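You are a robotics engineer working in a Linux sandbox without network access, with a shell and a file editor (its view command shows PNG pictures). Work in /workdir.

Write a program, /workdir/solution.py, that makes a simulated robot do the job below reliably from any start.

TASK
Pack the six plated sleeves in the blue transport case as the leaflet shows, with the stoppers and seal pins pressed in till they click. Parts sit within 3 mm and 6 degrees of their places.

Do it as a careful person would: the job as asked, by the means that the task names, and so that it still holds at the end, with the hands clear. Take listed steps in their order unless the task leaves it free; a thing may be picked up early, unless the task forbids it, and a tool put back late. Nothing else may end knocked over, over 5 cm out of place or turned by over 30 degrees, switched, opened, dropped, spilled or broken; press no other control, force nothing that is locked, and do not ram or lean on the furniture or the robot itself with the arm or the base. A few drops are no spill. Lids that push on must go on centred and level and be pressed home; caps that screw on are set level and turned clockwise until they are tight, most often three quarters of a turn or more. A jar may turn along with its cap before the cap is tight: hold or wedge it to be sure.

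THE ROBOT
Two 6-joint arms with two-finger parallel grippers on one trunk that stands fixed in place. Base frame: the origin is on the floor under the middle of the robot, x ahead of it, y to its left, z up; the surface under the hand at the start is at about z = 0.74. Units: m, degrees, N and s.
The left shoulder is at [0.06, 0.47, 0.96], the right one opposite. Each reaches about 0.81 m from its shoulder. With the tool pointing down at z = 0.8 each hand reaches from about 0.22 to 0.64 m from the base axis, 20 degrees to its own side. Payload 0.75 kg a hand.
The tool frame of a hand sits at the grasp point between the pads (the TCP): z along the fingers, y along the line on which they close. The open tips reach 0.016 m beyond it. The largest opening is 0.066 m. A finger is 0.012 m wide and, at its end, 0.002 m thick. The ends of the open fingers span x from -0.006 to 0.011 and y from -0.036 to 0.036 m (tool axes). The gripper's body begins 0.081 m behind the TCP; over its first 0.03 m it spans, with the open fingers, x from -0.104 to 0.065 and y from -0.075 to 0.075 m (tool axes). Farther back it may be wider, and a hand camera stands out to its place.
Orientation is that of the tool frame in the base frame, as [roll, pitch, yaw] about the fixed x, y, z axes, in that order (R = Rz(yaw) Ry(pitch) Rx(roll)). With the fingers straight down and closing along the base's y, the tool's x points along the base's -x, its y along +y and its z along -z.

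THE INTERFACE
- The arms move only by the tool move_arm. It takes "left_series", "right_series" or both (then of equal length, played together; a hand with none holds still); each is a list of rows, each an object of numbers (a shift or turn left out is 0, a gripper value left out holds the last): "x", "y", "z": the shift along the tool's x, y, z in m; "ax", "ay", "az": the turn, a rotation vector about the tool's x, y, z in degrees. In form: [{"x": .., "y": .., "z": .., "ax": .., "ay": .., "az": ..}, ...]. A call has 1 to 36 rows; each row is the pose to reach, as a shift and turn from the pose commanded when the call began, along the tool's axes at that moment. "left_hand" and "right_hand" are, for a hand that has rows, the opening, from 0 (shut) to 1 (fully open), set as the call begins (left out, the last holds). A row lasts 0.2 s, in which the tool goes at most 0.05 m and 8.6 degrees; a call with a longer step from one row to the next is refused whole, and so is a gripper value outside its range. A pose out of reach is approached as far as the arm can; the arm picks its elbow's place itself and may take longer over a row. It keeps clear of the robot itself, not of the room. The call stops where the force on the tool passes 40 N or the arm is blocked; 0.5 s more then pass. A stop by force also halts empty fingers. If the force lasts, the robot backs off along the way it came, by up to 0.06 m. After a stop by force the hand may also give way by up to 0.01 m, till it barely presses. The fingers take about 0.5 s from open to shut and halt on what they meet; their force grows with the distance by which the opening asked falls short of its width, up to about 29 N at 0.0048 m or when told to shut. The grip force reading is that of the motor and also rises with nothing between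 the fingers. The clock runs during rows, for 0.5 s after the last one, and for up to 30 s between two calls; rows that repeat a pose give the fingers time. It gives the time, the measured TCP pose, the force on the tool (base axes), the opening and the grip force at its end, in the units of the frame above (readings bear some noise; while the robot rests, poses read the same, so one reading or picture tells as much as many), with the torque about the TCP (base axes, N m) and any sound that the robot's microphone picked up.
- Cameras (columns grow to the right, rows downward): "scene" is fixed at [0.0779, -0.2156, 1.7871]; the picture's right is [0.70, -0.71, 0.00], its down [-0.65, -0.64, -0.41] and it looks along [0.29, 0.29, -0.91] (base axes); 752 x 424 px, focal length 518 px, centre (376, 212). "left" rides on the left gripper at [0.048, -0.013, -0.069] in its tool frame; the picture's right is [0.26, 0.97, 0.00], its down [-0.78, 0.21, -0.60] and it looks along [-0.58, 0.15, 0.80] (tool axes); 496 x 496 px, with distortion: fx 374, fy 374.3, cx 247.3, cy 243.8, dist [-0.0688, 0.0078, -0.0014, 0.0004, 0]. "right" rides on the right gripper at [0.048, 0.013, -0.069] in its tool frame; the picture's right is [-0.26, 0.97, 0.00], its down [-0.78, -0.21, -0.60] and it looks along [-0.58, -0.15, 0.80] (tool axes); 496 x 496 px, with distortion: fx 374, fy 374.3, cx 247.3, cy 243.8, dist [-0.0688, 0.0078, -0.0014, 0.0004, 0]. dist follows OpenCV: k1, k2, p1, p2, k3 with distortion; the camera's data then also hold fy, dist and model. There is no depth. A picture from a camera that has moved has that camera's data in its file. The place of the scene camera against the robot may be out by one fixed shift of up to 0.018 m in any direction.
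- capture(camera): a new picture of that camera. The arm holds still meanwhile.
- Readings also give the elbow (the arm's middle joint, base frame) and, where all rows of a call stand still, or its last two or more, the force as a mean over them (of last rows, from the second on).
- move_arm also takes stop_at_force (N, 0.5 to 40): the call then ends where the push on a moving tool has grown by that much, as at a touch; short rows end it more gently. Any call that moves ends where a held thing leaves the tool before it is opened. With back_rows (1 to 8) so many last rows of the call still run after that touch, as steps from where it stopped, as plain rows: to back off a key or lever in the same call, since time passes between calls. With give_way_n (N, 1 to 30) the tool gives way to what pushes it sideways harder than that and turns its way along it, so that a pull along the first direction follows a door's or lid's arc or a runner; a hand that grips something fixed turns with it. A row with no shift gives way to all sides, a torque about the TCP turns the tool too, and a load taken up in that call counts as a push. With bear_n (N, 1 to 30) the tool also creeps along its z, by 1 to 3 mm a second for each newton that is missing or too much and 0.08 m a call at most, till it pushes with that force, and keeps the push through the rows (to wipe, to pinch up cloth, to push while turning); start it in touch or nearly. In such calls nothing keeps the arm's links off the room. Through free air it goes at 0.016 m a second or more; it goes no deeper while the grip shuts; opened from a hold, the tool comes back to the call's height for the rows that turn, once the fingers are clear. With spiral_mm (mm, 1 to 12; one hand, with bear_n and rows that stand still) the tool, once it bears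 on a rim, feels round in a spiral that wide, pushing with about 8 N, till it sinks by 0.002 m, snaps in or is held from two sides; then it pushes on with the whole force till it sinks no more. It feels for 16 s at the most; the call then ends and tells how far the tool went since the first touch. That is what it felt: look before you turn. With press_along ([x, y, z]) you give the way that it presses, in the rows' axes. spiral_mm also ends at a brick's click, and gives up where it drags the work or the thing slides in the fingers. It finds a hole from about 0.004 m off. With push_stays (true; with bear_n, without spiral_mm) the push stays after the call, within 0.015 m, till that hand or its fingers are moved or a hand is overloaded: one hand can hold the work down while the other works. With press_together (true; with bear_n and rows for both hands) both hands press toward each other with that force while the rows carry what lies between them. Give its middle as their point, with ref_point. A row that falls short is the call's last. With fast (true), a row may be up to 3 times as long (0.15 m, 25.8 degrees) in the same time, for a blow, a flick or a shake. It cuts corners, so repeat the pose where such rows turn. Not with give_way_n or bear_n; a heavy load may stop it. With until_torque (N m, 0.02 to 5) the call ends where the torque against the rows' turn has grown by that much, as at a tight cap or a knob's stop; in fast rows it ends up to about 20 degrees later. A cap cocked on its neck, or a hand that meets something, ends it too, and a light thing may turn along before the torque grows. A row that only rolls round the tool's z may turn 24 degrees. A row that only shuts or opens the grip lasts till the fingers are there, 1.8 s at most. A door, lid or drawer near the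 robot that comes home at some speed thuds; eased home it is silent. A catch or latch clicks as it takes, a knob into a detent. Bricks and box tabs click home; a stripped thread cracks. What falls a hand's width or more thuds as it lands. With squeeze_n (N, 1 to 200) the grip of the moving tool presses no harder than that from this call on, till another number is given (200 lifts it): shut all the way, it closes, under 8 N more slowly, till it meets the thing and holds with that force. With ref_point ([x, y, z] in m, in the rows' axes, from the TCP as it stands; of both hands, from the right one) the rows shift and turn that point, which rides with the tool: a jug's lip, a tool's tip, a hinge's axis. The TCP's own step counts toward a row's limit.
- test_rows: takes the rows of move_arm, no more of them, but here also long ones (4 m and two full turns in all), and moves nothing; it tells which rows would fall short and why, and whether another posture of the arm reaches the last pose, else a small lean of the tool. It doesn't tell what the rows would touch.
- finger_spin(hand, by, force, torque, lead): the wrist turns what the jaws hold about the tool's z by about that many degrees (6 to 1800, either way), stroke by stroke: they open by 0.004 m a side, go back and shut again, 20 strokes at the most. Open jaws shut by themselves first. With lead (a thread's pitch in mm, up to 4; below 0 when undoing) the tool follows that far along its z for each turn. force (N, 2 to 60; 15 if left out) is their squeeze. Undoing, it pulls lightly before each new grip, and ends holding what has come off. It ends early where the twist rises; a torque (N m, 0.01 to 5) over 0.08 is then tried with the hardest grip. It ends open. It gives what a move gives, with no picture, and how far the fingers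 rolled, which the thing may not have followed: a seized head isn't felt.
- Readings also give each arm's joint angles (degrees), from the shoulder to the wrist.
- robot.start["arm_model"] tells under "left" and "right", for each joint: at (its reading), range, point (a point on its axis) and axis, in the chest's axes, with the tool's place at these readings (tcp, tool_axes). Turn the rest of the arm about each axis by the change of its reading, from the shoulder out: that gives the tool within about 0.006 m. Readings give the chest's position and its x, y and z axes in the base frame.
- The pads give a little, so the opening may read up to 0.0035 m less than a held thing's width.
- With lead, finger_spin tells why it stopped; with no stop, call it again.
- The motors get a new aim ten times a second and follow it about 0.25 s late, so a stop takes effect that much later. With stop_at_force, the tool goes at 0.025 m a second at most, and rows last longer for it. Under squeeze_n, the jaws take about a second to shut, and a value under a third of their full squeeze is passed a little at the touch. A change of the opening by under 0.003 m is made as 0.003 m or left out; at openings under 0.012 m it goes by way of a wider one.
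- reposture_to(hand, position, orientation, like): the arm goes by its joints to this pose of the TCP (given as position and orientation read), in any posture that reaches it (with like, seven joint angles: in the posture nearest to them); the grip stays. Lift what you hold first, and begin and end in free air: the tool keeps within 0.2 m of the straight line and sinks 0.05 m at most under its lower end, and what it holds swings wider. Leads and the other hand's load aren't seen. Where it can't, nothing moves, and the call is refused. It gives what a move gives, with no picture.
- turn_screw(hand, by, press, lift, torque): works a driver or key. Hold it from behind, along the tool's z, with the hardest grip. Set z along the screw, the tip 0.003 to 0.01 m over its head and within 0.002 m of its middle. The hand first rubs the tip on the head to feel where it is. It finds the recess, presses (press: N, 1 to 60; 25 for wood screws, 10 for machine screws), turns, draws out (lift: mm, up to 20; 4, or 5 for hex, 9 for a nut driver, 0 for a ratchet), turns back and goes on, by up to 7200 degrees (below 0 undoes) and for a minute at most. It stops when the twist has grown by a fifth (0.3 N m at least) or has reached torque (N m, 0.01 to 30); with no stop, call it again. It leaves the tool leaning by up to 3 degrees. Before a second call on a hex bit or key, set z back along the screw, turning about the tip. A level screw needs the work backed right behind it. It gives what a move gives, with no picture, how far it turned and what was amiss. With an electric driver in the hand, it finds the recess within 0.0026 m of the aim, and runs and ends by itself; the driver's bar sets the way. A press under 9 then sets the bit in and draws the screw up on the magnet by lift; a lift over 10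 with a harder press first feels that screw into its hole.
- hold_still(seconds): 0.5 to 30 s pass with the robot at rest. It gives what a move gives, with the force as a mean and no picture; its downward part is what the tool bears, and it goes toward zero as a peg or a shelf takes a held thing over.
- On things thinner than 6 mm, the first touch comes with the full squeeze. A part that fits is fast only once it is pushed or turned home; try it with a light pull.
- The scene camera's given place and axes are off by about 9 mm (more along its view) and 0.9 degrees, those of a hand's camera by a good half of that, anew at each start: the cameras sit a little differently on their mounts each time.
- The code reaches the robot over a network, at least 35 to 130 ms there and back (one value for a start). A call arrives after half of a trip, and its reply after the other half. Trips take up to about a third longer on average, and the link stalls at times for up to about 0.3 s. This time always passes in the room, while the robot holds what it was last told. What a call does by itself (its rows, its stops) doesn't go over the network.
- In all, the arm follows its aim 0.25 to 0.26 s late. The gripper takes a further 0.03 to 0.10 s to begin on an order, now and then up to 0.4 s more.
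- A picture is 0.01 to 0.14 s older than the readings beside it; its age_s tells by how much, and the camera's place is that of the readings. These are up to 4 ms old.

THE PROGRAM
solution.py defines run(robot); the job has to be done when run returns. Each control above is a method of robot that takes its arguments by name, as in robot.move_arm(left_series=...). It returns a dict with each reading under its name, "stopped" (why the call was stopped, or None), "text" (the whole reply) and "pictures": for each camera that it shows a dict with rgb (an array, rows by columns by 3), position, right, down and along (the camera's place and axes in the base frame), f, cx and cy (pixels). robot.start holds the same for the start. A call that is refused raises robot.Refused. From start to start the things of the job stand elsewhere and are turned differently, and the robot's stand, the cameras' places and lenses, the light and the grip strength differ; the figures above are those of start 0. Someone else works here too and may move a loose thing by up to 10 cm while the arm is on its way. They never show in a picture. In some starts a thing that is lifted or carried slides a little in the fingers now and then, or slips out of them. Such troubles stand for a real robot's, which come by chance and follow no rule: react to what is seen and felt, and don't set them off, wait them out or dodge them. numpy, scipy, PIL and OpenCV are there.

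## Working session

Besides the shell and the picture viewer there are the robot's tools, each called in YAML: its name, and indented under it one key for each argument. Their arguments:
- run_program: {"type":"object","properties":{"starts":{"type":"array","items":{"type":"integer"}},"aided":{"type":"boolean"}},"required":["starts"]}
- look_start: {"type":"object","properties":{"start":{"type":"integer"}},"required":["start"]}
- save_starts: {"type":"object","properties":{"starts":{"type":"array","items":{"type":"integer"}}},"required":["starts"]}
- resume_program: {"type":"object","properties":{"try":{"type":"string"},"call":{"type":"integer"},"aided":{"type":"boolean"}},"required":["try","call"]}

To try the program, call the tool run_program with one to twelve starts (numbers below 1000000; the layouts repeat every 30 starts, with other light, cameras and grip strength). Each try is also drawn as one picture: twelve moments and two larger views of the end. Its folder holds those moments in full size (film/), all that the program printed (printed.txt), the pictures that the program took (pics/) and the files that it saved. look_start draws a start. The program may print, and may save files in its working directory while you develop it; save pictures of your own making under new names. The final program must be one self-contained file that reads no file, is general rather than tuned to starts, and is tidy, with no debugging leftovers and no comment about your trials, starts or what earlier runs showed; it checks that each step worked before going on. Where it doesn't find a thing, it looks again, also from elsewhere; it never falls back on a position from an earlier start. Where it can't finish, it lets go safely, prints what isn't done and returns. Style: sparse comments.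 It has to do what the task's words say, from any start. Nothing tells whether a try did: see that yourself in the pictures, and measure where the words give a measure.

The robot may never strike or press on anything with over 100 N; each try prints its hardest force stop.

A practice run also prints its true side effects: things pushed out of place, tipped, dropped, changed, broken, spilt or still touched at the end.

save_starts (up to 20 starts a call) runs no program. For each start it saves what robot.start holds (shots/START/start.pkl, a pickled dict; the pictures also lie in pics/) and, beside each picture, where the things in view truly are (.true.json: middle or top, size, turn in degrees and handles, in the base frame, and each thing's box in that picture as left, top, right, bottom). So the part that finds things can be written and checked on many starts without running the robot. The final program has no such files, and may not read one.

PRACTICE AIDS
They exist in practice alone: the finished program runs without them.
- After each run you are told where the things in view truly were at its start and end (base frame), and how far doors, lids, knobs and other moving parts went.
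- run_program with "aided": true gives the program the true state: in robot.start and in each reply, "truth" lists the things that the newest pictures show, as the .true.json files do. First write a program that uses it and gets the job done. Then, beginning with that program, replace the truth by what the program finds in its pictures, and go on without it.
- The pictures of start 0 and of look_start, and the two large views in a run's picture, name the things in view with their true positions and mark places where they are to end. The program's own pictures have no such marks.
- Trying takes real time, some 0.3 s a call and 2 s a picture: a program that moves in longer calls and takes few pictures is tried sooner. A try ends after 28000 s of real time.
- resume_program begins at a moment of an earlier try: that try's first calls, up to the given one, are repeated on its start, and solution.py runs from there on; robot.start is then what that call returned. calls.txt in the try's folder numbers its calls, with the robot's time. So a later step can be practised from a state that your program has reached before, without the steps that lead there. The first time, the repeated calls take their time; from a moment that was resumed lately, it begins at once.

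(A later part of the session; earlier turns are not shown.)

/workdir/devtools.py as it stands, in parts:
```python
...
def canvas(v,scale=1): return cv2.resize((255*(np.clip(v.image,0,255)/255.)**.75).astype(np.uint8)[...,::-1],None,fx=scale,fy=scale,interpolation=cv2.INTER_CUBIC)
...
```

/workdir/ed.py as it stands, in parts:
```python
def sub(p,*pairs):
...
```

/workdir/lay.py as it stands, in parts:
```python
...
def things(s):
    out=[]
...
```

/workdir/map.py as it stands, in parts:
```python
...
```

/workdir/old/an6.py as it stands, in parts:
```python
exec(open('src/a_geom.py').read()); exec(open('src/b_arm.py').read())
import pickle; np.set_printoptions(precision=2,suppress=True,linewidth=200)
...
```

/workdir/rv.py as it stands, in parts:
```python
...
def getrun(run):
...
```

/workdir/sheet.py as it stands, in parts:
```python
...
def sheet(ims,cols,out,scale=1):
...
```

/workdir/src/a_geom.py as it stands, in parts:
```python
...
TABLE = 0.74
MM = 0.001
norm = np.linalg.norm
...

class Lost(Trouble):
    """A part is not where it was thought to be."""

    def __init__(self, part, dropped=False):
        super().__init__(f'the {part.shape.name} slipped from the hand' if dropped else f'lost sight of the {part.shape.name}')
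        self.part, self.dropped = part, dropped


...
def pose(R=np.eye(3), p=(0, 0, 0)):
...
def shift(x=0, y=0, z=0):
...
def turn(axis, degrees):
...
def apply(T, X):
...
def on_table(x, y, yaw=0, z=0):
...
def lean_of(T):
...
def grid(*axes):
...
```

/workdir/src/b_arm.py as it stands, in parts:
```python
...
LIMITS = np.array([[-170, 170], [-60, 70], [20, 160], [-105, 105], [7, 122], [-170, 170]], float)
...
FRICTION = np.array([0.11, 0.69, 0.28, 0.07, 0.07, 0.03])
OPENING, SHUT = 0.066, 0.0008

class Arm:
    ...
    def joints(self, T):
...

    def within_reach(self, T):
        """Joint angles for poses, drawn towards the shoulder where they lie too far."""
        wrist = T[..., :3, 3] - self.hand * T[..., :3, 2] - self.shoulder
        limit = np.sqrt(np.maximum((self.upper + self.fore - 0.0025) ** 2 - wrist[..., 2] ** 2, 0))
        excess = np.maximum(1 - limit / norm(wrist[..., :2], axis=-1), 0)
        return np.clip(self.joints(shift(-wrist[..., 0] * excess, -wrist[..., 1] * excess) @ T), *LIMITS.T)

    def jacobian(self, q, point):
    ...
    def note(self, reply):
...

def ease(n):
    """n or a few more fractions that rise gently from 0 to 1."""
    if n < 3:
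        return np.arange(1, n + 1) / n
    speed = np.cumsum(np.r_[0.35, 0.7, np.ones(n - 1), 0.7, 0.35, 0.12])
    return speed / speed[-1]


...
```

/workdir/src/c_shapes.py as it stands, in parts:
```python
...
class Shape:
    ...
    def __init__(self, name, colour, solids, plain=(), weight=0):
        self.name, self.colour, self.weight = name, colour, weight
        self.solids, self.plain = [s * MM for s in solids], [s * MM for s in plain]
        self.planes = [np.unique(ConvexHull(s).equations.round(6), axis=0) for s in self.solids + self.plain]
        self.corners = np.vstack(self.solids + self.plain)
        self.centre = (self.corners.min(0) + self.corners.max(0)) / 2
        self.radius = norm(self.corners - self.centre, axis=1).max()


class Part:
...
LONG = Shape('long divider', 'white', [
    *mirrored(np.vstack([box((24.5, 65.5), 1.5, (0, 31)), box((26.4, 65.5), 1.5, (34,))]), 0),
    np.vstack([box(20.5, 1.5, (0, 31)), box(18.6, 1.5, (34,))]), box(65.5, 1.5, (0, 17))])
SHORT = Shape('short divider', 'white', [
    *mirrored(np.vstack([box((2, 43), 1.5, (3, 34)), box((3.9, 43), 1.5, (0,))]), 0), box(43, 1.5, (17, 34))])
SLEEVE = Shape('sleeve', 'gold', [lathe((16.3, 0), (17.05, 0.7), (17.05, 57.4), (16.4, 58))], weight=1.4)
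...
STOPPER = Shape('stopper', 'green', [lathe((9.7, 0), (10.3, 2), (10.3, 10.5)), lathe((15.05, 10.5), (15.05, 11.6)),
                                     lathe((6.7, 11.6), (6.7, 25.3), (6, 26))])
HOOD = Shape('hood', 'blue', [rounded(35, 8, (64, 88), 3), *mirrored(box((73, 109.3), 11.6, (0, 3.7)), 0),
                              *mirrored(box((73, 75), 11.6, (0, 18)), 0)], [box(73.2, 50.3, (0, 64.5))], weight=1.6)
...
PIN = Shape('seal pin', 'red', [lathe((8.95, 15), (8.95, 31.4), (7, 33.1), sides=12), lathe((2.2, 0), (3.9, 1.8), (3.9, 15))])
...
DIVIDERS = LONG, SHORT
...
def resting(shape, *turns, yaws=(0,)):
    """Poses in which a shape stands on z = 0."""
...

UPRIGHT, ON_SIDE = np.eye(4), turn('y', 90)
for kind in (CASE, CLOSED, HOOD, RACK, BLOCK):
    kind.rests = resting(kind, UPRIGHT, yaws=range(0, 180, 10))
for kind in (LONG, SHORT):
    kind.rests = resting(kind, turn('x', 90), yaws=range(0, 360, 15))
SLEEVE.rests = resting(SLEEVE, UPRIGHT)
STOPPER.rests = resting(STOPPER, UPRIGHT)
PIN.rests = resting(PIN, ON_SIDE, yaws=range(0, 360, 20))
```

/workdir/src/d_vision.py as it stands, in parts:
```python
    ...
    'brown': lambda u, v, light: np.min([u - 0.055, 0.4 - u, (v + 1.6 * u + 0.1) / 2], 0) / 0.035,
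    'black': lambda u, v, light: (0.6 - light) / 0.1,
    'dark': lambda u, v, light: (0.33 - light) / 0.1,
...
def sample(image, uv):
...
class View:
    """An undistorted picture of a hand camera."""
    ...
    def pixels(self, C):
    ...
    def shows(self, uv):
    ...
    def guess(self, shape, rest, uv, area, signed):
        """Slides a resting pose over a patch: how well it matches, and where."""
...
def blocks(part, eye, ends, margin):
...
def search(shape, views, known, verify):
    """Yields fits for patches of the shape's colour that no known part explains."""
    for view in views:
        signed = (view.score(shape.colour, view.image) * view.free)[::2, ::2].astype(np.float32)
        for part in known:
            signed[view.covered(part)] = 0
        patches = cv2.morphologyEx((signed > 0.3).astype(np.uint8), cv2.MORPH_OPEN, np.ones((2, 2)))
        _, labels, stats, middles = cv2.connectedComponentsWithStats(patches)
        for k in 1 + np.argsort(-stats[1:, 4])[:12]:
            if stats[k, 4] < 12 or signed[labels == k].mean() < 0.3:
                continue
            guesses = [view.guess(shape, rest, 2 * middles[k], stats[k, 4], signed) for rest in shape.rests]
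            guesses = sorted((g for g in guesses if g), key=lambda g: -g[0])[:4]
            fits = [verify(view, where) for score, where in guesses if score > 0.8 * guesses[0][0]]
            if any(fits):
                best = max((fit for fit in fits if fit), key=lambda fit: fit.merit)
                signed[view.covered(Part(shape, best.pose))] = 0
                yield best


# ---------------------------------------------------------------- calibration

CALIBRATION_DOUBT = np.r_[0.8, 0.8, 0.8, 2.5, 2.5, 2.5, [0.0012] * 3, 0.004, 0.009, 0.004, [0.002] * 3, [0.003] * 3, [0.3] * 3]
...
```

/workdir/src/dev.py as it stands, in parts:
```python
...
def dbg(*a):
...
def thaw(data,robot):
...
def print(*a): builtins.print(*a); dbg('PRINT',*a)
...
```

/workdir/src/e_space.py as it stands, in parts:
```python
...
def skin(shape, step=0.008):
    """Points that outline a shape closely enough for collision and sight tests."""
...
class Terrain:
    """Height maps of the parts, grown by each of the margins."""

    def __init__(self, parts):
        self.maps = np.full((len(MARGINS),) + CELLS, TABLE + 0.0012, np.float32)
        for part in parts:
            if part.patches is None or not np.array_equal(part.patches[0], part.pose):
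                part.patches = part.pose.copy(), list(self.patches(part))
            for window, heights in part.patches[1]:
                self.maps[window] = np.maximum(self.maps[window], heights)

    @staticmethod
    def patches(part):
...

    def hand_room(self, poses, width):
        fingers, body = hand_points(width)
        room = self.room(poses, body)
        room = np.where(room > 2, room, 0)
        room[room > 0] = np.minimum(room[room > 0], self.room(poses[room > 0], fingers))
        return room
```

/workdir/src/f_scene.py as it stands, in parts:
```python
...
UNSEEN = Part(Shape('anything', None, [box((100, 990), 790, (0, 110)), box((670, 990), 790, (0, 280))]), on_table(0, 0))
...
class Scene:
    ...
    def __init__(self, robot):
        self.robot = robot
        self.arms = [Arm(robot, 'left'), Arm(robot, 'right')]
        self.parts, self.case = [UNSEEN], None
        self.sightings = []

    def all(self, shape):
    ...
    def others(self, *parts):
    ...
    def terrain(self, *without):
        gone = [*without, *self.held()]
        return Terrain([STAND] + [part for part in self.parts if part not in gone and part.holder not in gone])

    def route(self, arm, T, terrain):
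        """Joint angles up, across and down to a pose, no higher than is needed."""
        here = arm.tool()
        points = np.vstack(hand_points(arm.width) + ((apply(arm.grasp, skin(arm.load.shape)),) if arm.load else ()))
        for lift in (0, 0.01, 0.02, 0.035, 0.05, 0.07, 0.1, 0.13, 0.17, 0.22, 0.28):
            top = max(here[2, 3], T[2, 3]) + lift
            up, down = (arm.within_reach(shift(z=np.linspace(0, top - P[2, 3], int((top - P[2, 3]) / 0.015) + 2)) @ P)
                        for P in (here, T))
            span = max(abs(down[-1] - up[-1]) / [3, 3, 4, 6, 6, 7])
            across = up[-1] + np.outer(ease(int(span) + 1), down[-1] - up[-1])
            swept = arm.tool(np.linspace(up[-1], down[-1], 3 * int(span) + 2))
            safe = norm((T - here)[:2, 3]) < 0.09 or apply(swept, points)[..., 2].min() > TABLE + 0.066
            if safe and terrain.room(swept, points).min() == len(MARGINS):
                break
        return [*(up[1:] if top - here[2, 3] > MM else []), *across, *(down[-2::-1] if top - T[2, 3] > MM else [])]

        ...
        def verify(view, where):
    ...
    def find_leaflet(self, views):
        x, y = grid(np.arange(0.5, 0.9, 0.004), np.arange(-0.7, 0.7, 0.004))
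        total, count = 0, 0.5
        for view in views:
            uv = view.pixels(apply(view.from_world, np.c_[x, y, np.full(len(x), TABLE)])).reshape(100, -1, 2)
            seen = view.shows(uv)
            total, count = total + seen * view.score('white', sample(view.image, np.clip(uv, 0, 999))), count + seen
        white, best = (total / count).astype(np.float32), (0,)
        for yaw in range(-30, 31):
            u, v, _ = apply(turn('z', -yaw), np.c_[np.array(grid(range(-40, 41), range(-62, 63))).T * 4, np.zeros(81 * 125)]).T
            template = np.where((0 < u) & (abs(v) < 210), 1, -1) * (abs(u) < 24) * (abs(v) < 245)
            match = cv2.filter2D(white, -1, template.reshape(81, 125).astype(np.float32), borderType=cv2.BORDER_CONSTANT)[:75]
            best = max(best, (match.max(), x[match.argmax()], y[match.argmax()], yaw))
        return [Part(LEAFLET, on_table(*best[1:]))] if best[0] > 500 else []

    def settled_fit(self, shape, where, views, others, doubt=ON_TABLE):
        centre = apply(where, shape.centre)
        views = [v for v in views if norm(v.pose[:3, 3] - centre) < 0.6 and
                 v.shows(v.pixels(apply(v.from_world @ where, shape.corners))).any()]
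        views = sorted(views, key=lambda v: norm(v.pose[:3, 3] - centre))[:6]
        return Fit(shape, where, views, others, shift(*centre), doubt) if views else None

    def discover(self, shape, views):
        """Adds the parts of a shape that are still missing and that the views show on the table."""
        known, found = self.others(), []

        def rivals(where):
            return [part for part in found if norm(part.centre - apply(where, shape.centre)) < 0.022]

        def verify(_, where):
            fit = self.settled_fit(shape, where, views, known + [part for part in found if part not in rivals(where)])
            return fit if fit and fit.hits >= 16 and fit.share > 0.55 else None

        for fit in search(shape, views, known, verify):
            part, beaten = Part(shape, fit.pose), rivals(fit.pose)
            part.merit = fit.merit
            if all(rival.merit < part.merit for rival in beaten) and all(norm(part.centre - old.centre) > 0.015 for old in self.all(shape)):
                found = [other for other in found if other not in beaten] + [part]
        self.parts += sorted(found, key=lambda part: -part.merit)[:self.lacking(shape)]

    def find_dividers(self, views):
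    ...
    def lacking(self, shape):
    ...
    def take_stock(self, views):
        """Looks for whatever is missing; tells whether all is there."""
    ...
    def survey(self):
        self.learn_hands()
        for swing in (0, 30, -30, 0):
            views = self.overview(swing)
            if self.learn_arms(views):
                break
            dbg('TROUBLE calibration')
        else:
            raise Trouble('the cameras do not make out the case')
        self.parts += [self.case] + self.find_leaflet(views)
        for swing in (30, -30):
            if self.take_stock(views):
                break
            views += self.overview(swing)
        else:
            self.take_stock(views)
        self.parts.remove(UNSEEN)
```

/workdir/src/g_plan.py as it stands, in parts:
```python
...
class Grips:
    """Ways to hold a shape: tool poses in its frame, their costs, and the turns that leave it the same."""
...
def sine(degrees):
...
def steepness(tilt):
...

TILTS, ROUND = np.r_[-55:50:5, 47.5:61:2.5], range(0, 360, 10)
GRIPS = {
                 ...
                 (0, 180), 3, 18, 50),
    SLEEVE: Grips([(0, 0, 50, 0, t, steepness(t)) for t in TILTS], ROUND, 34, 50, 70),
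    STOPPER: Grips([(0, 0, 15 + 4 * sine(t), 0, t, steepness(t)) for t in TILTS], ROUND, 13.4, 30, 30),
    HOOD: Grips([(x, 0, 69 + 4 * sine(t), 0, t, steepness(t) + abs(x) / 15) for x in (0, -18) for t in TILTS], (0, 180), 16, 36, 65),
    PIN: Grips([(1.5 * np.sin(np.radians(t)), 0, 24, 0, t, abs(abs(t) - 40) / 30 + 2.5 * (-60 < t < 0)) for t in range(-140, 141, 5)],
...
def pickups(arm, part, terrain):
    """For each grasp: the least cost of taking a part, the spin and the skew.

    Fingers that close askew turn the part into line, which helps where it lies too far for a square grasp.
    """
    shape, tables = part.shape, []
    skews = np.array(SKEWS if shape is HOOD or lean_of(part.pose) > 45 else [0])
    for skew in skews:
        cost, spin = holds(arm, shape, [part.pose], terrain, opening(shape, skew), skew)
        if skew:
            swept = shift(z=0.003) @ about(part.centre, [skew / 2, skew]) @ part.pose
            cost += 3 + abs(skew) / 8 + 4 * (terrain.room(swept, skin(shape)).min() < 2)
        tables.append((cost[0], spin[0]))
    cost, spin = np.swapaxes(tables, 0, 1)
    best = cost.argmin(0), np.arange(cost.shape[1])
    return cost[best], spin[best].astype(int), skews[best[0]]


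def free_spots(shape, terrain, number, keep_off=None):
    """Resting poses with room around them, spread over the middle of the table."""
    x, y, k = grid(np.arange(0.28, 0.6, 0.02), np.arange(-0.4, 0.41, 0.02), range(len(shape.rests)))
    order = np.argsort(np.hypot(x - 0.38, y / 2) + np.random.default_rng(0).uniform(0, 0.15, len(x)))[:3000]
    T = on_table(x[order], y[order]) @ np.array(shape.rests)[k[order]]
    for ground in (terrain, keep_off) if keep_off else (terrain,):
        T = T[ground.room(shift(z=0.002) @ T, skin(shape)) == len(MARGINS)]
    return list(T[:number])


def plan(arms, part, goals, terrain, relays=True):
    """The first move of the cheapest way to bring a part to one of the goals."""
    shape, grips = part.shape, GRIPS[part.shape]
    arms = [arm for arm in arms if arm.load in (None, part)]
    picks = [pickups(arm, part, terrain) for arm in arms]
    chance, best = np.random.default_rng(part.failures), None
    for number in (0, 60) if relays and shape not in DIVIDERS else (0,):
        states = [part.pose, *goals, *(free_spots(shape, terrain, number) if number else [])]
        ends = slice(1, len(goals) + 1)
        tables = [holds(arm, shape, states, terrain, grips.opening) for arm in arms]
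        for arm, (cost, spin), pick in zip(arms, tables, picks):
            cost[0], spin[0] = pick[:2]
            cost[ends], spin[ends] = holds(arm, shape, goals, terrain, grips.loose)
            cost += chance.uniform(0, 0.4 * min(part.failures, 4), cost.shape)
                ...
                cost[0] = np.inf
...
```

```bash
cd /workdir && grep -v -e TRUE -e lower -e bring runs/024_start6/out.txt | cut -c1-200 | sed -n '/== call 478/,/== call 530/p' | head -50; python3 rv.py 24_6 3 0.9 480 483 498 2>&1 | tail -1;  python3 - <<'E'
from rv import *
D=getrun('24_6'); print([s[0] for s in D['shots'] if 470<s[0]<530])
for name,k,x,n in D['log'][1:]:
    if 478<=n<=486 and name!='capture': print(n,name,len(k.get('left_series',[])),x['left_position'],x['left_ft_force'],x['left_grip_width'],x['left_joint angles'],x['stopped'])
E
```

```text
== call 478 t 916.4 real 688 sleeve
   left [0.34 0.14 0.77] goal 0 cost 10.3 skew 0 grasp [ 0.  0. 50.] tilt 40
   measure 483 sleeve 31 88 [ 0.   0.7 -0.   0.2  0.2 -0. ] sd [0.25 0.26 0.71]
   measure 485 sleeve 32 92 [ 0.2  0.7 -0.4  0.1  0.2 -0. ] sd [0.25 0.23 0.6 ]
== call 485 t 935.7 real 697 sleeve
TROUBLE 485 lost sight of the sleeve
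   measure 490 sleeve 45 51 [ 0.5  0.2 -0.4  0.   0.1  0. ] sd [0.55 1.26 1.17]
   sought sleeve [0.34 0.14 0.77] -> [(array([0.34, 0.14, 0.77]), np.float64(0.0))]
== call 496 t 974.8 real 717 sleeve
   left [0.34 0.14 0.77] goal 0 cost 10.6 skew 0 grasp [ 0.  0. 50.] tilt 40
   measure 500 sleeve 29 86 [ 0.   0.6 -0.6  0.1  0.1 -0. ] sd [0.29 0.28 0.77]
== call 500 t 991.4 real 726 sleeve
TROUBLE 500 lost sight of the sleeve
   measure 505 sleeve 43 51 [ 0.2  0.1 -0.3  0.   0.1  0. ] sd [0.55 1.26 1.17]
   sought sleeve [0.34 0.14 0.77] -> [(array([0.34, 0.14, 0.77]), np.float64(0.0))]
== call 511 t 1030.0 real 745 sleeve
   left [0.34 0.14 0.77] goal 0 cost 10.7 skew 0 grasp [ 0.  0. 50.] tilt 40
   measure 515 sleeve 33 85 [-0.7  0.6 -0.6  0.1  0.1 -0. ] sd [0.27 0.25 0.74]
   measure 517 sleeve 39 89 [-0.5  0.4 -0.9  0.2  0.2  0. ] sd [0.25 0.22 0.62]
    settle 3 [-0.26 -1.11 -3.83 -0.31  0.64  0.23]
    settle 2 [-0.06 -0.54 -0.54 -0.27  0.35  0.2 ]
   gripped 0.034 skew 0 [ 0.2  0.6 -0.4 -0.4 -0.4  0. ] q [-37.06  48.87  72.66 -26.29  87.67 -37.52]
   in hand 527 sleeve [(33, 82), (40, 82), (43, 82)] [ 0.4 -0.   0.1 -0.   0.5 -0. ] w 0.034
== call 527 t 1062.2 real 769 sleeve
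   left [0.34 0.14 0.8 ] goal 0 cost 10.0 skew 0 grasp [ 0.  0. 50.] tilt 40
   in hand 530 sleeve [(35, 73), (51, 76), (55, 75)] [ 0.7 -0.4 -0.9 -0.5  0.7 -0.5] w 0.034
   measure 530 case 95 111 [ 0.7 -0.6  0.7  0.1  0.2 -0.2] sd [0.13 0.41 0.48]
   off [ 0.5 -3.4 -2.5  0.7 -0.5  0.2]
    settle 2 [ 0.97 -0.76  3.54  0.46  0.75  0.47]
   in hand 534 sleeve [(49, 75), (49, 74), (55, 73)] [ 0.  -0.  -0.1  0.  -0.9  0. ] w 0.034
   measure 534 case 89 94 [0.1 0.2 0.9 0.1 0.2 0.2] sd [0.15 0.48 0.54]
   off [ 0.5 -0.9 -2.7  0.3 -0.4 -0.6]
    settle 4 [-0.85 -0.55  2.69  0.67 -0.12  0.4 ]
    settle 6 [-0.65  0.46  1.56 -0.12  0.21  0.41]
   measure 550 case 115 151 [-0.  -0.2  1.6  0.   0.2 -0. ] sd [0.08 0.34 0.25]
   measure 550 bore 43 51 [ 0.2  1.  -1.2 -0.   0.  -0. ] sd [0.18 0.15 0.84]
   SEAT [  0.6 -23.3   2.8   0.   -0.  139.6]
== call 551 t 1100.7 real 806 stopper
  workload 9.425432685085232 [] 0
== call 551 t 1100.7 real 807 stopper
   left [0.44 0.16 0.75] goal 4 cost 4.9 skew 0 grasp [ 0.  -0.  16.4] tilt 20
   measure 554 stopper 65 67 [ 0.2  0.1  0.1 -0.  -0.   0. ] sd [0.65 0.11 0.48]
   measure 556 stopper 82 88 [-0.5 -0.3  0.1 -0.   0.   0. ] sd [0.28 0.08 0.38]
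    settle 3 [-0.95  0.79 -4.31  0.24 -0.47 -0.39]
    settle 1 [-0.13  0.03 -0.66  0.01  0.01  0.07]
   gripped 0.0126 skew 0 [ 0.2  0.5 -0.1 -0.1  0.1  0.1] q [-44.51  35.23  99.21  22.43  29.31 -49.48]
   in hand 565 stopper [(52, 58), (52, 58), (52, 57)] [-0. -0.  0.  0. -0. -0.] w 0.0126
== call 565 t 1123.8 real 822 stopper
   left [0.44 0.16 0.78] goal 4 cost 4.6 skew 0 grasp [ 0.  -0.  16.4] tilt 20
   in hand 567 stopper [(49, 56), (52, 57), (51, 57)] [ 0.1 -0.1 -0.   0.1  0.5 -0. ] w 0.0126
IndexError: list index out of range
[483, 485, 490, 492, 496, 500, 505, 507, 511, 515, 517, 527]
478 move_arm 0 [0.3128, 0.4464, 1.0037] [0.9, -0.3, -0.3] 0.0437 [6.0, -20.0, 0.0, 121.4, -0.9, 76.8, -0.2] None
479 move_arm 0 [0.3128, 0.4464, 1.0037] [-0.3, -0.3, -0.5] 0.0437 [6.0, -20.0, 0.0, 121.4, -0.9, 76.8, -0.2] None
480 move_arm 0 [0.3128, 0.4464, 1.0037] [0.9, -0.1, 0.6] 0.0437 [6.0, -20.0, 0.0, 121.4, -0.9, 76.8, -0.2] None
481 move_arm 36 [0.35, 0.1301, 0.8264] [2.0, -1.1, 2.7] 0.0496 [37.9, 46.1, 0.0, 72.0, 26.7, 90.1, 39.2] None
482 move_arm 1 [0.3499, 0.1302, 0.8262] [0.1, 0.6, 1.5] 0.0496 [37.9, 46.1, 0.0, 72.0, 26.7, 90.1, 39.3] None
484 move_arm 4 [0.3528, 0.1376, 0.82] [-4.5, 3.3, 1.7] 0.0496 [36.9, 46.6, 0.0, 72.7, 26.7, 89.8, 38.4] None
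486 move_arm 2 [0.3528, 0.1376, 0.8199] [-5.2, 3.6, 2.2] 0.0496 [36.9, 46.7, 0.0, 72.6, 26.7, 89.8, 38.4] None
```

```bash
cd /workdir && python3 rv.py 24_6 3 1.0 483 -483 490 530 -530 550
```

```text
Traceback (most recent call last):
  File "/workdir/rv.py", line 27, in <module>
    sheet([draw(run,abs(int(n)),1,int(n)<0) for n in sys.argv[4:]],cols,'v/a.png',scale)
           ~~~~^^^^^^^^^^^^^^^^^^^^^^^^^^^^
  File "/workdir/rv.py", line 22, in draw
    S,arm,v=shot(run,n)
            ~~~~^^^^^^^
  File "/workdir/rv.py", line 17, in shot
    S=thaw(st,None); arm=S.arms[side=='right']; x=[l for l in D['log'] if l[3]==n][0][2]
  File "<string>", line 1913, in thaw
TypeError: cannot unpack non-iterable NoneType object
```

View /workdir/v/a.png

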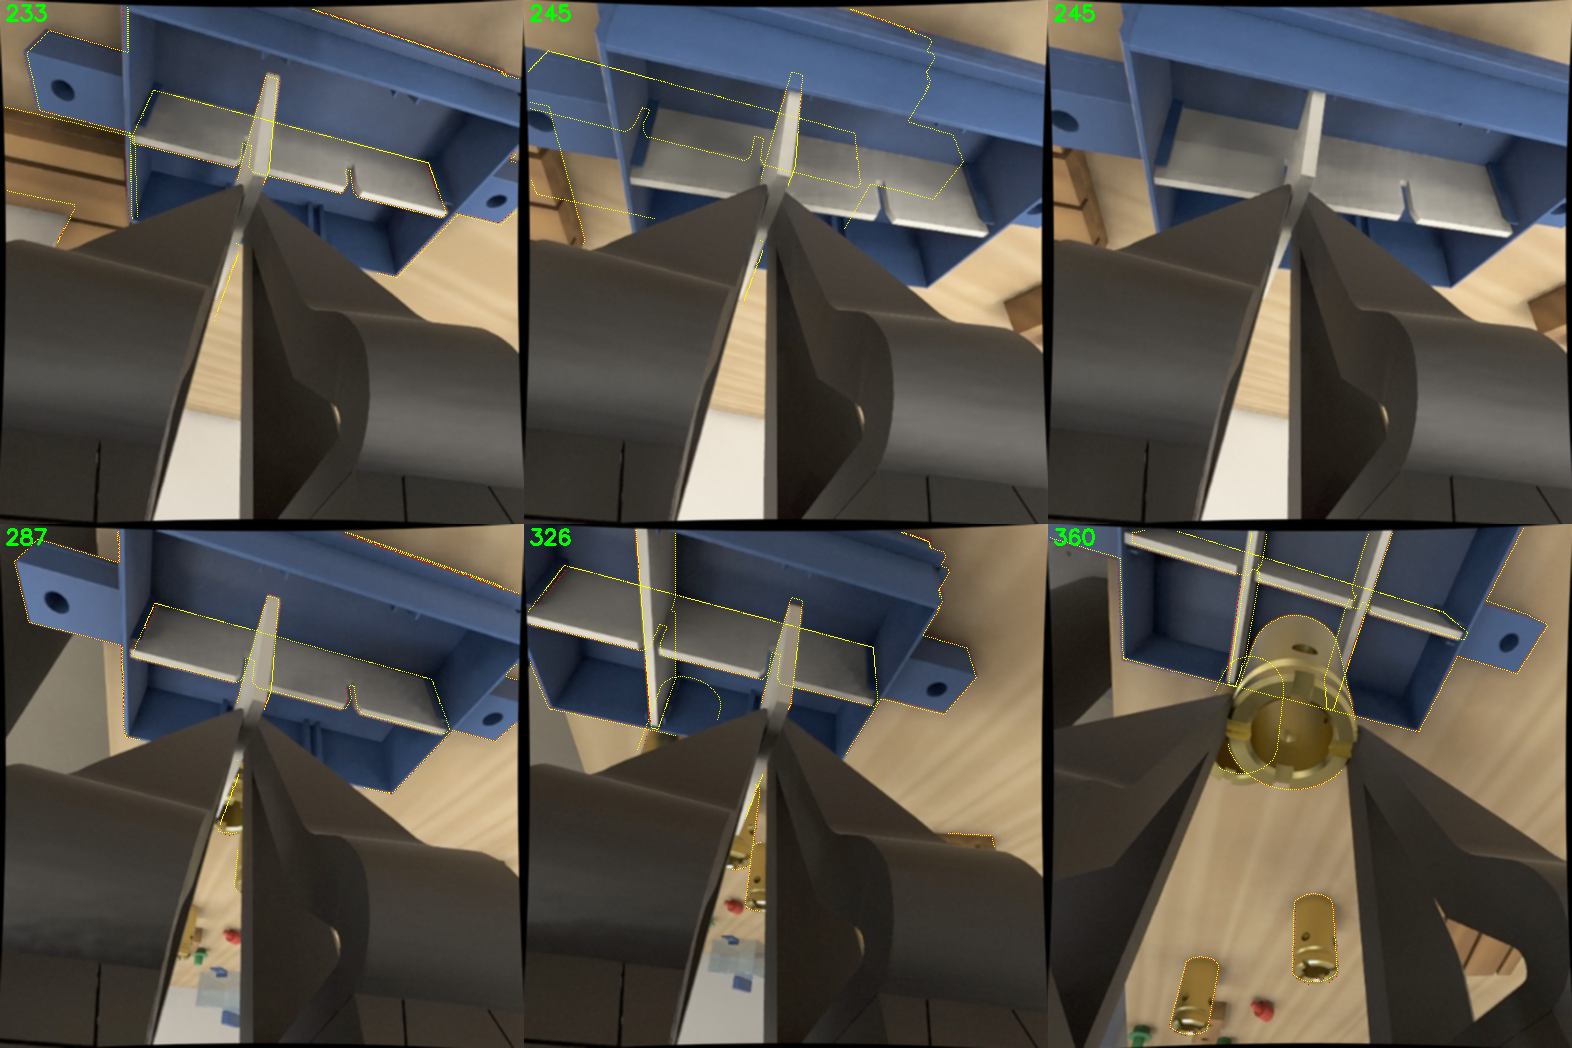

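```bash
cd /workdir && python3 rv.py 24_6 4 0.8 483 -483 530 -530 && echo ok
```

```text
ok
```

View /workdir/v/a.png

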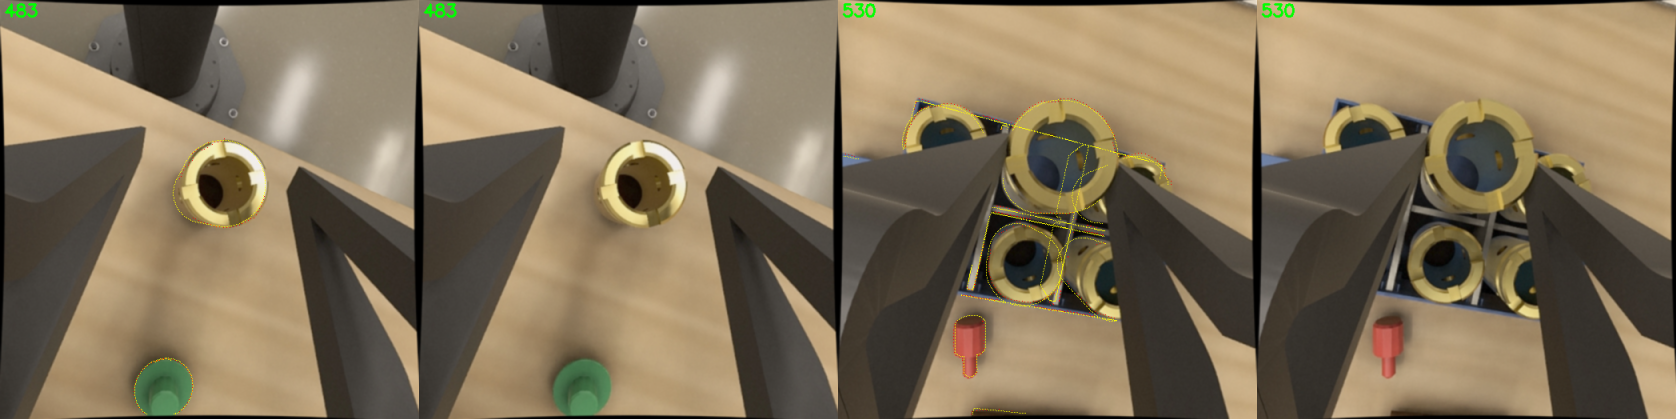

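```bash
cd /workdir && cat >> ov.py <<'E'
def views_between(run,a,b):
    D=getrun(run); S=thaw(D['marks'][max(m for m in D['marks'] if m<=a)],None); out=[]
    for name,k,x,n in D['log'][1:]:
        if name!='capture':
            for arm in S.arms:
                if arm.side+'_orientation' in x: arm.note(x)
        elif k['camera']!='scene' and a<=n<=b:
            arm=S.arms[k['camera']=='right']; p=dict(x['pictures'][k['camera']]); p['rgb']=cv2.imdecode(p['rgb'],1)
            v=View(arm,p); v.n=n; out.append(v)
    return S,out
def crop(v,point,half=.05,size=240,im=None):
    C=apply(v.from_world,point); uv=v.pixels(C); r=half/C[2]*v.focal[0]; s=size/2/r
    out=cv2.warpAffine(canvas(v) if im is None else im,np.array([[s,0,size/2-s*uv[0]],[0,s,size/2-s*uv[1]]]),(size,size),flags=cv2.INTER_CUBIC)
    cv2.putText(out,'%d %.2f'%(v.n,C[2]),(3,14),0,.45,(0,255,0),1); return out
E
python3 - <<'E'
from ov import *
S,V=views_between('24_28',455,700)
P=np.array([.366,-.077,.757])
V=[v for v in V if v.shows(v.pixels(apply(v.from_world,P)))]
V=sorted(V,key=lambda v:norm(v.pose[:3,3]-P))[:18]
sheet([crop(v,P) for v in V],6,'v/a.png',1)
E
```

```text
(no output)
```

View /workdir/v/a.png

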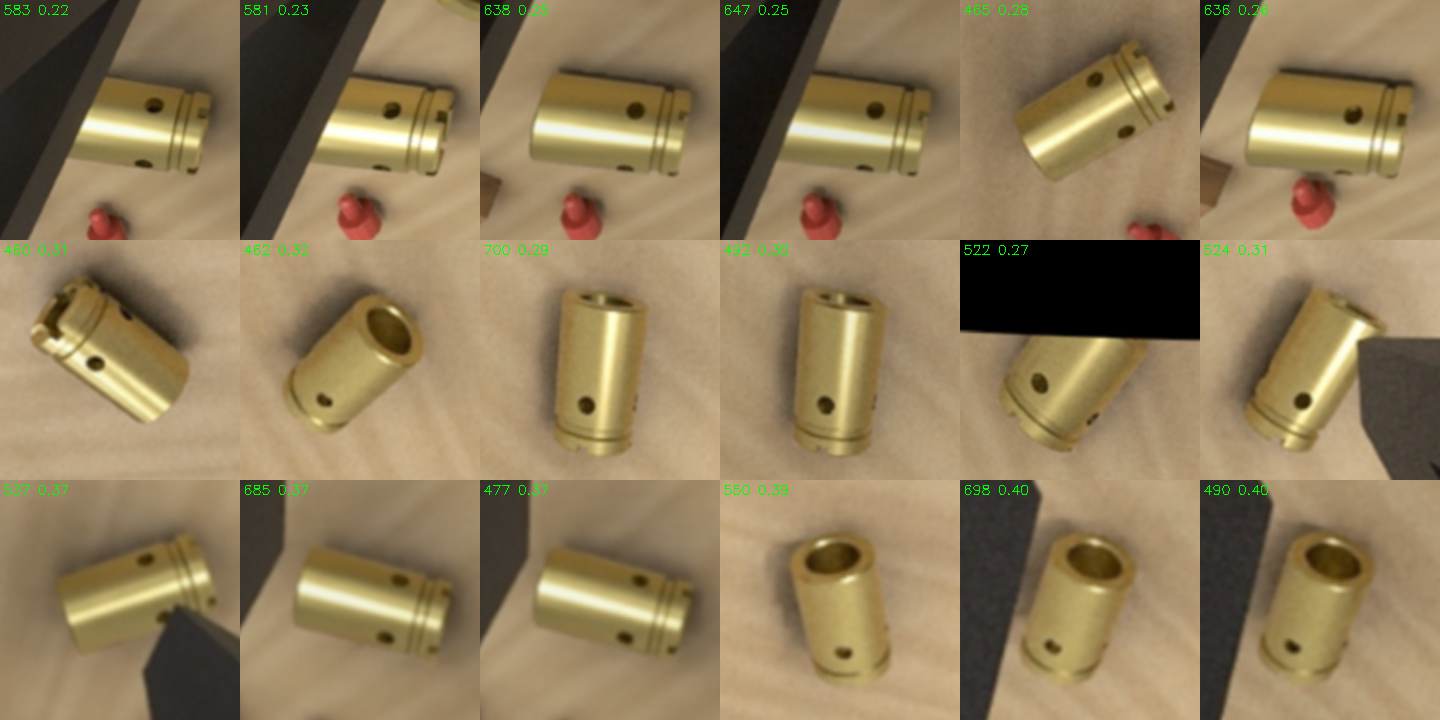

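```bash
cd /workdir && cp -r src old/src_024 && python3 - <<'E'
from ed import sub
# ---- geometry / troubles
sub('src/a_geom.py',('''class Lost(Trouble):''','''class Missing(Trouble):
    """A search of the whole table was in vain."""


class Lost(Trouble):'''))
# ---- arm
sub('src/b_arm.py',
('OPENING, SHUT = 0.066, 0.0008','OPENING, SHUT, STRETCHED = 0.066, 0.0008, 50'),
('''    def within_reach(self, T):
        """Joint angles for poses, drawn towards the shoulder where they lie too far."""
        wrist = T[..., :3, 3] - self.hand * T[..., :3, 2] - self.shoulder
        limit = np.sqrt(np.maximum((self.upper + self.fore - 0.0025) ** 2 - wrist[..., 2] ** 2, 0))
        excess = np.maximum(1 - limit / norm(wrist[..., :2], axis=-1), 0)
        return np.clip(self.joints(shift(-wrist[..., 0] * excess, -wrist[..., 1] * excess) @ T), *LIMITS.T)
''','''    def climb(self, T, heights):
        """Joint angles up from a pose, drawn towards the shoulder where the arm would stretch too far."""
        T, full = shift(z=heights) @ T, self.upper + self.fore
        wrist = T[:, :3, 3] - self.hand * T[:, :3, 2] - self.shoulder
        span = np.clip(norm(wrist[0]), 0.955 * full, 0.996 * full)
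        excess = np.maximum(1 - np.sqrt(np.maximum(span ** 2 - wrist[:, 2] ** 2, 0)) / norm(wrist[:, :2], axis=1), 0)
        return np.clip(self.joints(shift(-wrist[:, 0] * excess, -wrist[:, 1] * excess) @ T), *LIMITS.T)
'''),
('''def ease(n):''','''def folded(path, elbow):
    """A path that goes on to bend a stretched arm; shoulder and elbow never turn against each other, as their friction would read as a blow."""
    bend = elbow - path[-1, 2]
    for way in ([0, -0.67, 0, 0, 0.67, 0], [0, 0.15, 1, 0, -1.15, 0]) if bend > 2 else ():
        path = np.vstack([path, path[-1] + np.outer(ease(int(bend / 2.5) + 1), way) * bend])
    return np.clip(path, *LIMITS.T)


def ease(n):'''))
# ---- shapes
sub('src/c_shapes.py',
('''        self.radius = norm(self.corners - self.centre, axis=1).max()
''','''        self.radius = norm(self.corners - self.centre, axis=1).max()
        self.rests, self.falls = [], []
'''),
('''UPRIGHT, ON_SIDE = np.eye(4), turn('y', 90)''','''UPRIGHT, ON_SIDE, UPSIDE_DOWN = turn('y', (0, 90, 180))'''),
('''for kind in (LONG, SHORT):
    kind.rests = resting(kind, turn('x', 90), yaws=range(0, 360, 15))
SLEEVE.rests = resting(SLEEVE, UPRIGHT)
STOPPER.rests = resting(STOPPER, UPRIGHT)
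PIN.rests = resting(PIN, ON_SIDE, yaws=range(0, 360, 20))
''','''SLEEVE.rests, SLEEVE.falls = resting(SLEEVE, UPRIGHT), resting(SLEEVE, ON_SIDE, yaws=range(0, 360, 20))
STOPPER.rests, STOPPER.falls = resting(STOPPER, UPRIGHT), resting(STOPPER, *turn('y', (62, 121.4)), yaws=range(0, 360, 30))
PIN.rests, PIN.falls = resting(PIN, ON_SIDE, yaws=range(0, 360, 20)), resting(PIN, UPSIDE_DOWN)
'''))
# ---- vision
sub('src/d_vision.py',
("""    'black': lambda""","""    'wood': lambda u, v, light: np.minimum(0.16 - np.hypot(u, v), (light - 0.55) / 2) / 0.05,
    'black': lambda"""),
('''            guesses = [view.guess(shape, rest, 2 * middles[k], stats[k, 4], signed) for rest in shape.rests]
            guesses = sorted((g for g in guesses if g), key=lambda g: -g[0])[:4]
            fits = [verify(view, where) for score, where in guesses if score > 0.8 * guesses[0][0]]
''','''            guesses = []
            for rests in (shape.rests, shape.falls):
                tried = [view.guess(shape, rest, 2 * middles[k], stats[k, 4], signed) for rest in rests]
                guesses += sorted(filter(None, tried), key=lambda guess: -guess[0])[:4]
            fits = [verify(view, where) for score, where in guesses if score > 0.8 * max(guess[0] for guess in guesses)]
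'''),
('''# ---------------------------------------------------------------- calibration
''','''def wrong_way_up(sleeve, views, others):
    """Whether the cross holes and the groove, which lie by the castellated end, show in the sleeve's lower half."""
    angle, z = grid(np.arange(0, 360, 5), np.arange(4, 54.5, 0.5) * MM)
    outward = apply(turn('z', angle), [1, 0, 0])
    points, marks, count = apply(sleeve.pose, outward * 0.017 + np.outer(z, [0, 0, 1])), np.zeros(101), 1
    for view in views:
        rays, uv = view.pose[:3, 3] - points, view.pixels(apply(view.from_world, points))
        seen = view.shows(uv) & ((outward @ sleeve.pose[:3, :3].T * rays).sum(1) > 0.45 * norm(rays, axis=1))
        for other in others:
            seen &= ~blocks(other, view.pose[:3, 3], points, 0.002)
        lines = np.log(sample(view.image[..., 1], uv.reshape(72, -1, 2)).clip(4))[seen.reshape(72, -1).all(1)]
        marks += np.clip(np.median(lines, 1, keepdims=True) - lines - 0.15, 0, 0.6).sum(0) if len(lines) else 0
        count += len(lines)
    dbg('   ends', marks[4:40].sum() / count, marks[-40:-4].sum() / count, count)
    return (marks[4:40].sum() - marks[-40:-4].sum()) / count > 0.2


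GROUND = np.stack(np.meshgrid(np.arange(0.1, 0.898, 0.004), np.arange(-0.7, 0.698, 0.004), [TABLE], indexing='ij'), -1)[:, :, 0]


def from_above(views, colour, excused=()):
    """Mean score of a colour over the plane of the table; what the excused parts cover counts faintly in its favour."""
    total, count = 0, 0.01
    for view in views:
        uv = np.clip(view.pixels(apply(view.from_world, GROUND)), 0, 999)
        score, weight = view.score(colour, sample(view.image, uv)), 1.0 * view.shows(uv)
        if excused:
            covered = sample(np.any([view.covered(part) for part in excused], 0).astype(np.float32), uv / 2) > 0
            score[covered], weight[covered] = 1, 0.1 * weight[covered]
        total, count = total + weight * score, count + weight
    return (total / count).astype(np.float32)


# ---------------------------------------------------------------- calibration
'''))
# ---- terrain
sub('src/e_space.py',
('''    """Height maps of the parts, grown by each of the margins."""

    def __init__(self, parts):
''','''    """Height maps of the parts, grown by each of the margins, and a map of where things may be set down."""

    def __init__(self, parts, top=None):
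        self.top = top
'''),
('''    def hand_room(self''','''    def bears(self, poses, points):
        cells = np.round((apply(poses, points) - GROUND[0, 0])[..., :2] / 0.004).astype(int)
        i, j = np.moveaxis(np.clip(cells, 0, np.array(self.top.shape) - 1), -1, 0)
        return self.top[i, j].all(-1)

    def hand_room(self'''))
# ---- scene
sub('src/f_scene.py',
('''        self.parts, self.case = [UNSEEN], None
''','''        self.parts, self.case, self.top = [UNSEEN], None, None
'''),
('''part.holder not in gone])''','''part.holder not in gone], self.top)'''),
('''            up, down = (arm.within_reach(shift(z=np.linspace(0, top - P[2, 3], int((top - P[2, 3]) / 0.015) + 2)) @ P)
                        for P in (here, T))
''','''            up, down = (arm.climb(P, np.linspace(0, top - P[2, 3], int((top - P[2, 3] + 0.014) / 0.015) + 1)) for P in (here, T))
            up, down = (folded(path, min(max(up[-1, 2], down[-1, 2]), STRETCHED)) for path in (up, down))
'''),
('''        return [*(up[1:] if top - here[2, 3] > MM else []), *across, *(down[-2::-1] if top - T[2, 3] > MM else [])]''','''        return [*up[1:], *across, *down[-2::-1]]'''),
('''        x, y = grid(np.arange(0.5, 0.9, 0.004), np.arange(-0.7, 0.7, 0.004))
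        total, count = 0, 0.5
        for view in views:
            uv = view.pixels(apply(view.from_world, np.c_[x, y, np.full(len(x), TABLE)])).reshape(100, -1, 2)
            seen = view.shows(uv)
            total, count = total + seen * view.score('white', sample(view.image, np.clip(uv, 0, 999))), count + seen
        white, best = (total / count).astype(np.float32), (0,)
''','''        (x, y, _), white, best = GROUND[100:].reshape(-1, 3).T, from_above(views, 'white')[100:], (0,)
'''),
('''    def settled_fit(self''','''    def find_top(self, views):
        """Maps the table top, less a rim along its edges and round unknown things."""
        bare = cv2.morphologyEx((from_above(views, 'wood', self.others()) > 0.2).astype(np.uint8), cv2.MORPH_CLOSE, np.ones((3, 3)))
        self.top = cv2.distanceTransform(bare, cv2.DIST_L2, 3) * 0.004 > 0.022

    def settled_fit(self'''),
('''        self.parts += sorted(found, key=lambda part: -part.merit)[:self.lacking(shape)]
''','''        for part in sorted(found, key=lambda part: -part.merit)[:self.lacking(shape)]:
            if shape is SLEEVE and wrong_way_up(part, views, known + [other for other in found if other is not part]):
                part.pose = part.pose @ shift(*2 * shape.centre) @ UPSIDE_DOWN
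            self.parts.append(part)
'''),
('''            self.take_stock(views)
        self.parts.remove(UNSEEN)
''','''            self.take_stock(views)
        self.parts.remove(UNSEEN)
        self.find_top(views)
'''))
# ---- plan
sub('src/g_plan.py',
('''TILTS, ROUND = np.r_[-55:50:5, 47.5:61:2.5], range(0, 360, 10)''','''def across(z, beyond, tilts):
    """Grasps from the side or from below, for a round part that has fallen over."""
    return [(beyond * np.sin(np.radians(t)), 0, z, 0, t, 1) for tilt in tilts for t in (tilt, -tilt)]


TILTS, ROUND = np.r_[-55:50:5, 47.5:61:2.5], range(0, 360, 10)'''),
('''    SLEEVE: Grips([(0, 0, 50, 0, t, steepness(t)) for t in TILTS], ROUND, 34, 50, 70),
    STOPPER: Grips([(0, 0, 15 + 4 * sine(t), 0, t, steepness(t)) for t in TILTS], ROUND, 13.4, 30, 30),
''','''    SLEEVE: Grips([(0, 0, 50, 0, t, steepness(t)) for t in TILTS] + across(29, 6, (70, 90, 110)) + across(10, 3, (135,)), ROUND, 34, 50, 70),
    STOPPER: Grips([(0, 0, 15 + 4 * sine(t), 0, t, steepness(t)) for t in TILTS] + across(21.5, 2, (70, 80, 90)), ROUND, 13.4, 30, 30),
'''),
('''SKEWS if shape is HOOD or lean_of(part.pose) > 45 else [0])''','''SKEWS if shape in (HOOD, PIN) else [0])'''),
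('''def free_spots(shape, terrain, number, keep_off=None):
    """Resting poses with room around them, spread over the middle of the table."""
    x, y, k = grid(np.arange(0.28, 0.6, 0.02), np.arange(-0.4, 0.41, 0.02), range(len(shape.rests)))
    order = np.argsort(np.hypot(x - 0.38, y / 2) + np.random.default_rng(0).uniform(0, 0.15, len(x)))[:3000]
    T = on_table(x[order], y[order]) @ np.array(shape.rests)[k[order]]
''','''def free_spots(shape, rests, terrain, number, keep_off=None):
    """Resting poses with room around them, spread over the middle of the table."""
    x, y, k = grid(np.arange(0.29, 0.6, 0.02), np.arange(-0.4, 0.41, 0.02), range(len(rests)))
    order = np.argsort(np.hypot(x - 0.38, y / 2) + np.random.default_rng(0).uniform(0, 0.15, len(x)))[:4000]
    T = on_table(x[order], y[order]) @ np.array(rests)[k[order]]
    T = T[terrain.bears(T, skin(shape, 0.03))]
'''),
('''    for number in (0, 60) if relays and shape not in DIVIDERS else (0,):
        states = [part.pose, *goals, *(free_spots(shape, terrain, number) if number else [])]
''','''    for postures in ([], [shape.rests], [shape.rests, shape.falls]):
        if postures and not (relays and postures[-1]) or len(postures) == 2 and not part.fallen:
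            break
        states = [part.pose, *goals, *(spot for rests in postures for spot in free_spots(shape, rests, terrain, 60))]
'''))
E
grep -n "within_reach\|free_spots" src/*.py *.py | grep -v solution
```

```text
src/g_plan.py:116:def free_spots(shape, rests, terrain, number, keep_off=None):
src/g_plan.py:136:        states = [part.pose, *goals, *(spot for rests in postures for spot in free_spots(shape, rests, terrain, 60))]
src/i_job.py:146:        spots = free_spots(shape, self.terrain(part), 100, Terrain([Part(ZONE, where), Part(ZONE, on_table(*part.centre[:2]))]))
src/i_job.py:316:                arm.follow(arm.within_reach(shift(z=0.04 * ease(7)) @ arm.tool()), learn=False)
sim.py:32:    for shape in(STOPPER,PIN,PIN): P.append(Part(shape,free_spots(shape,S.terrain(),9)[-1]))
```

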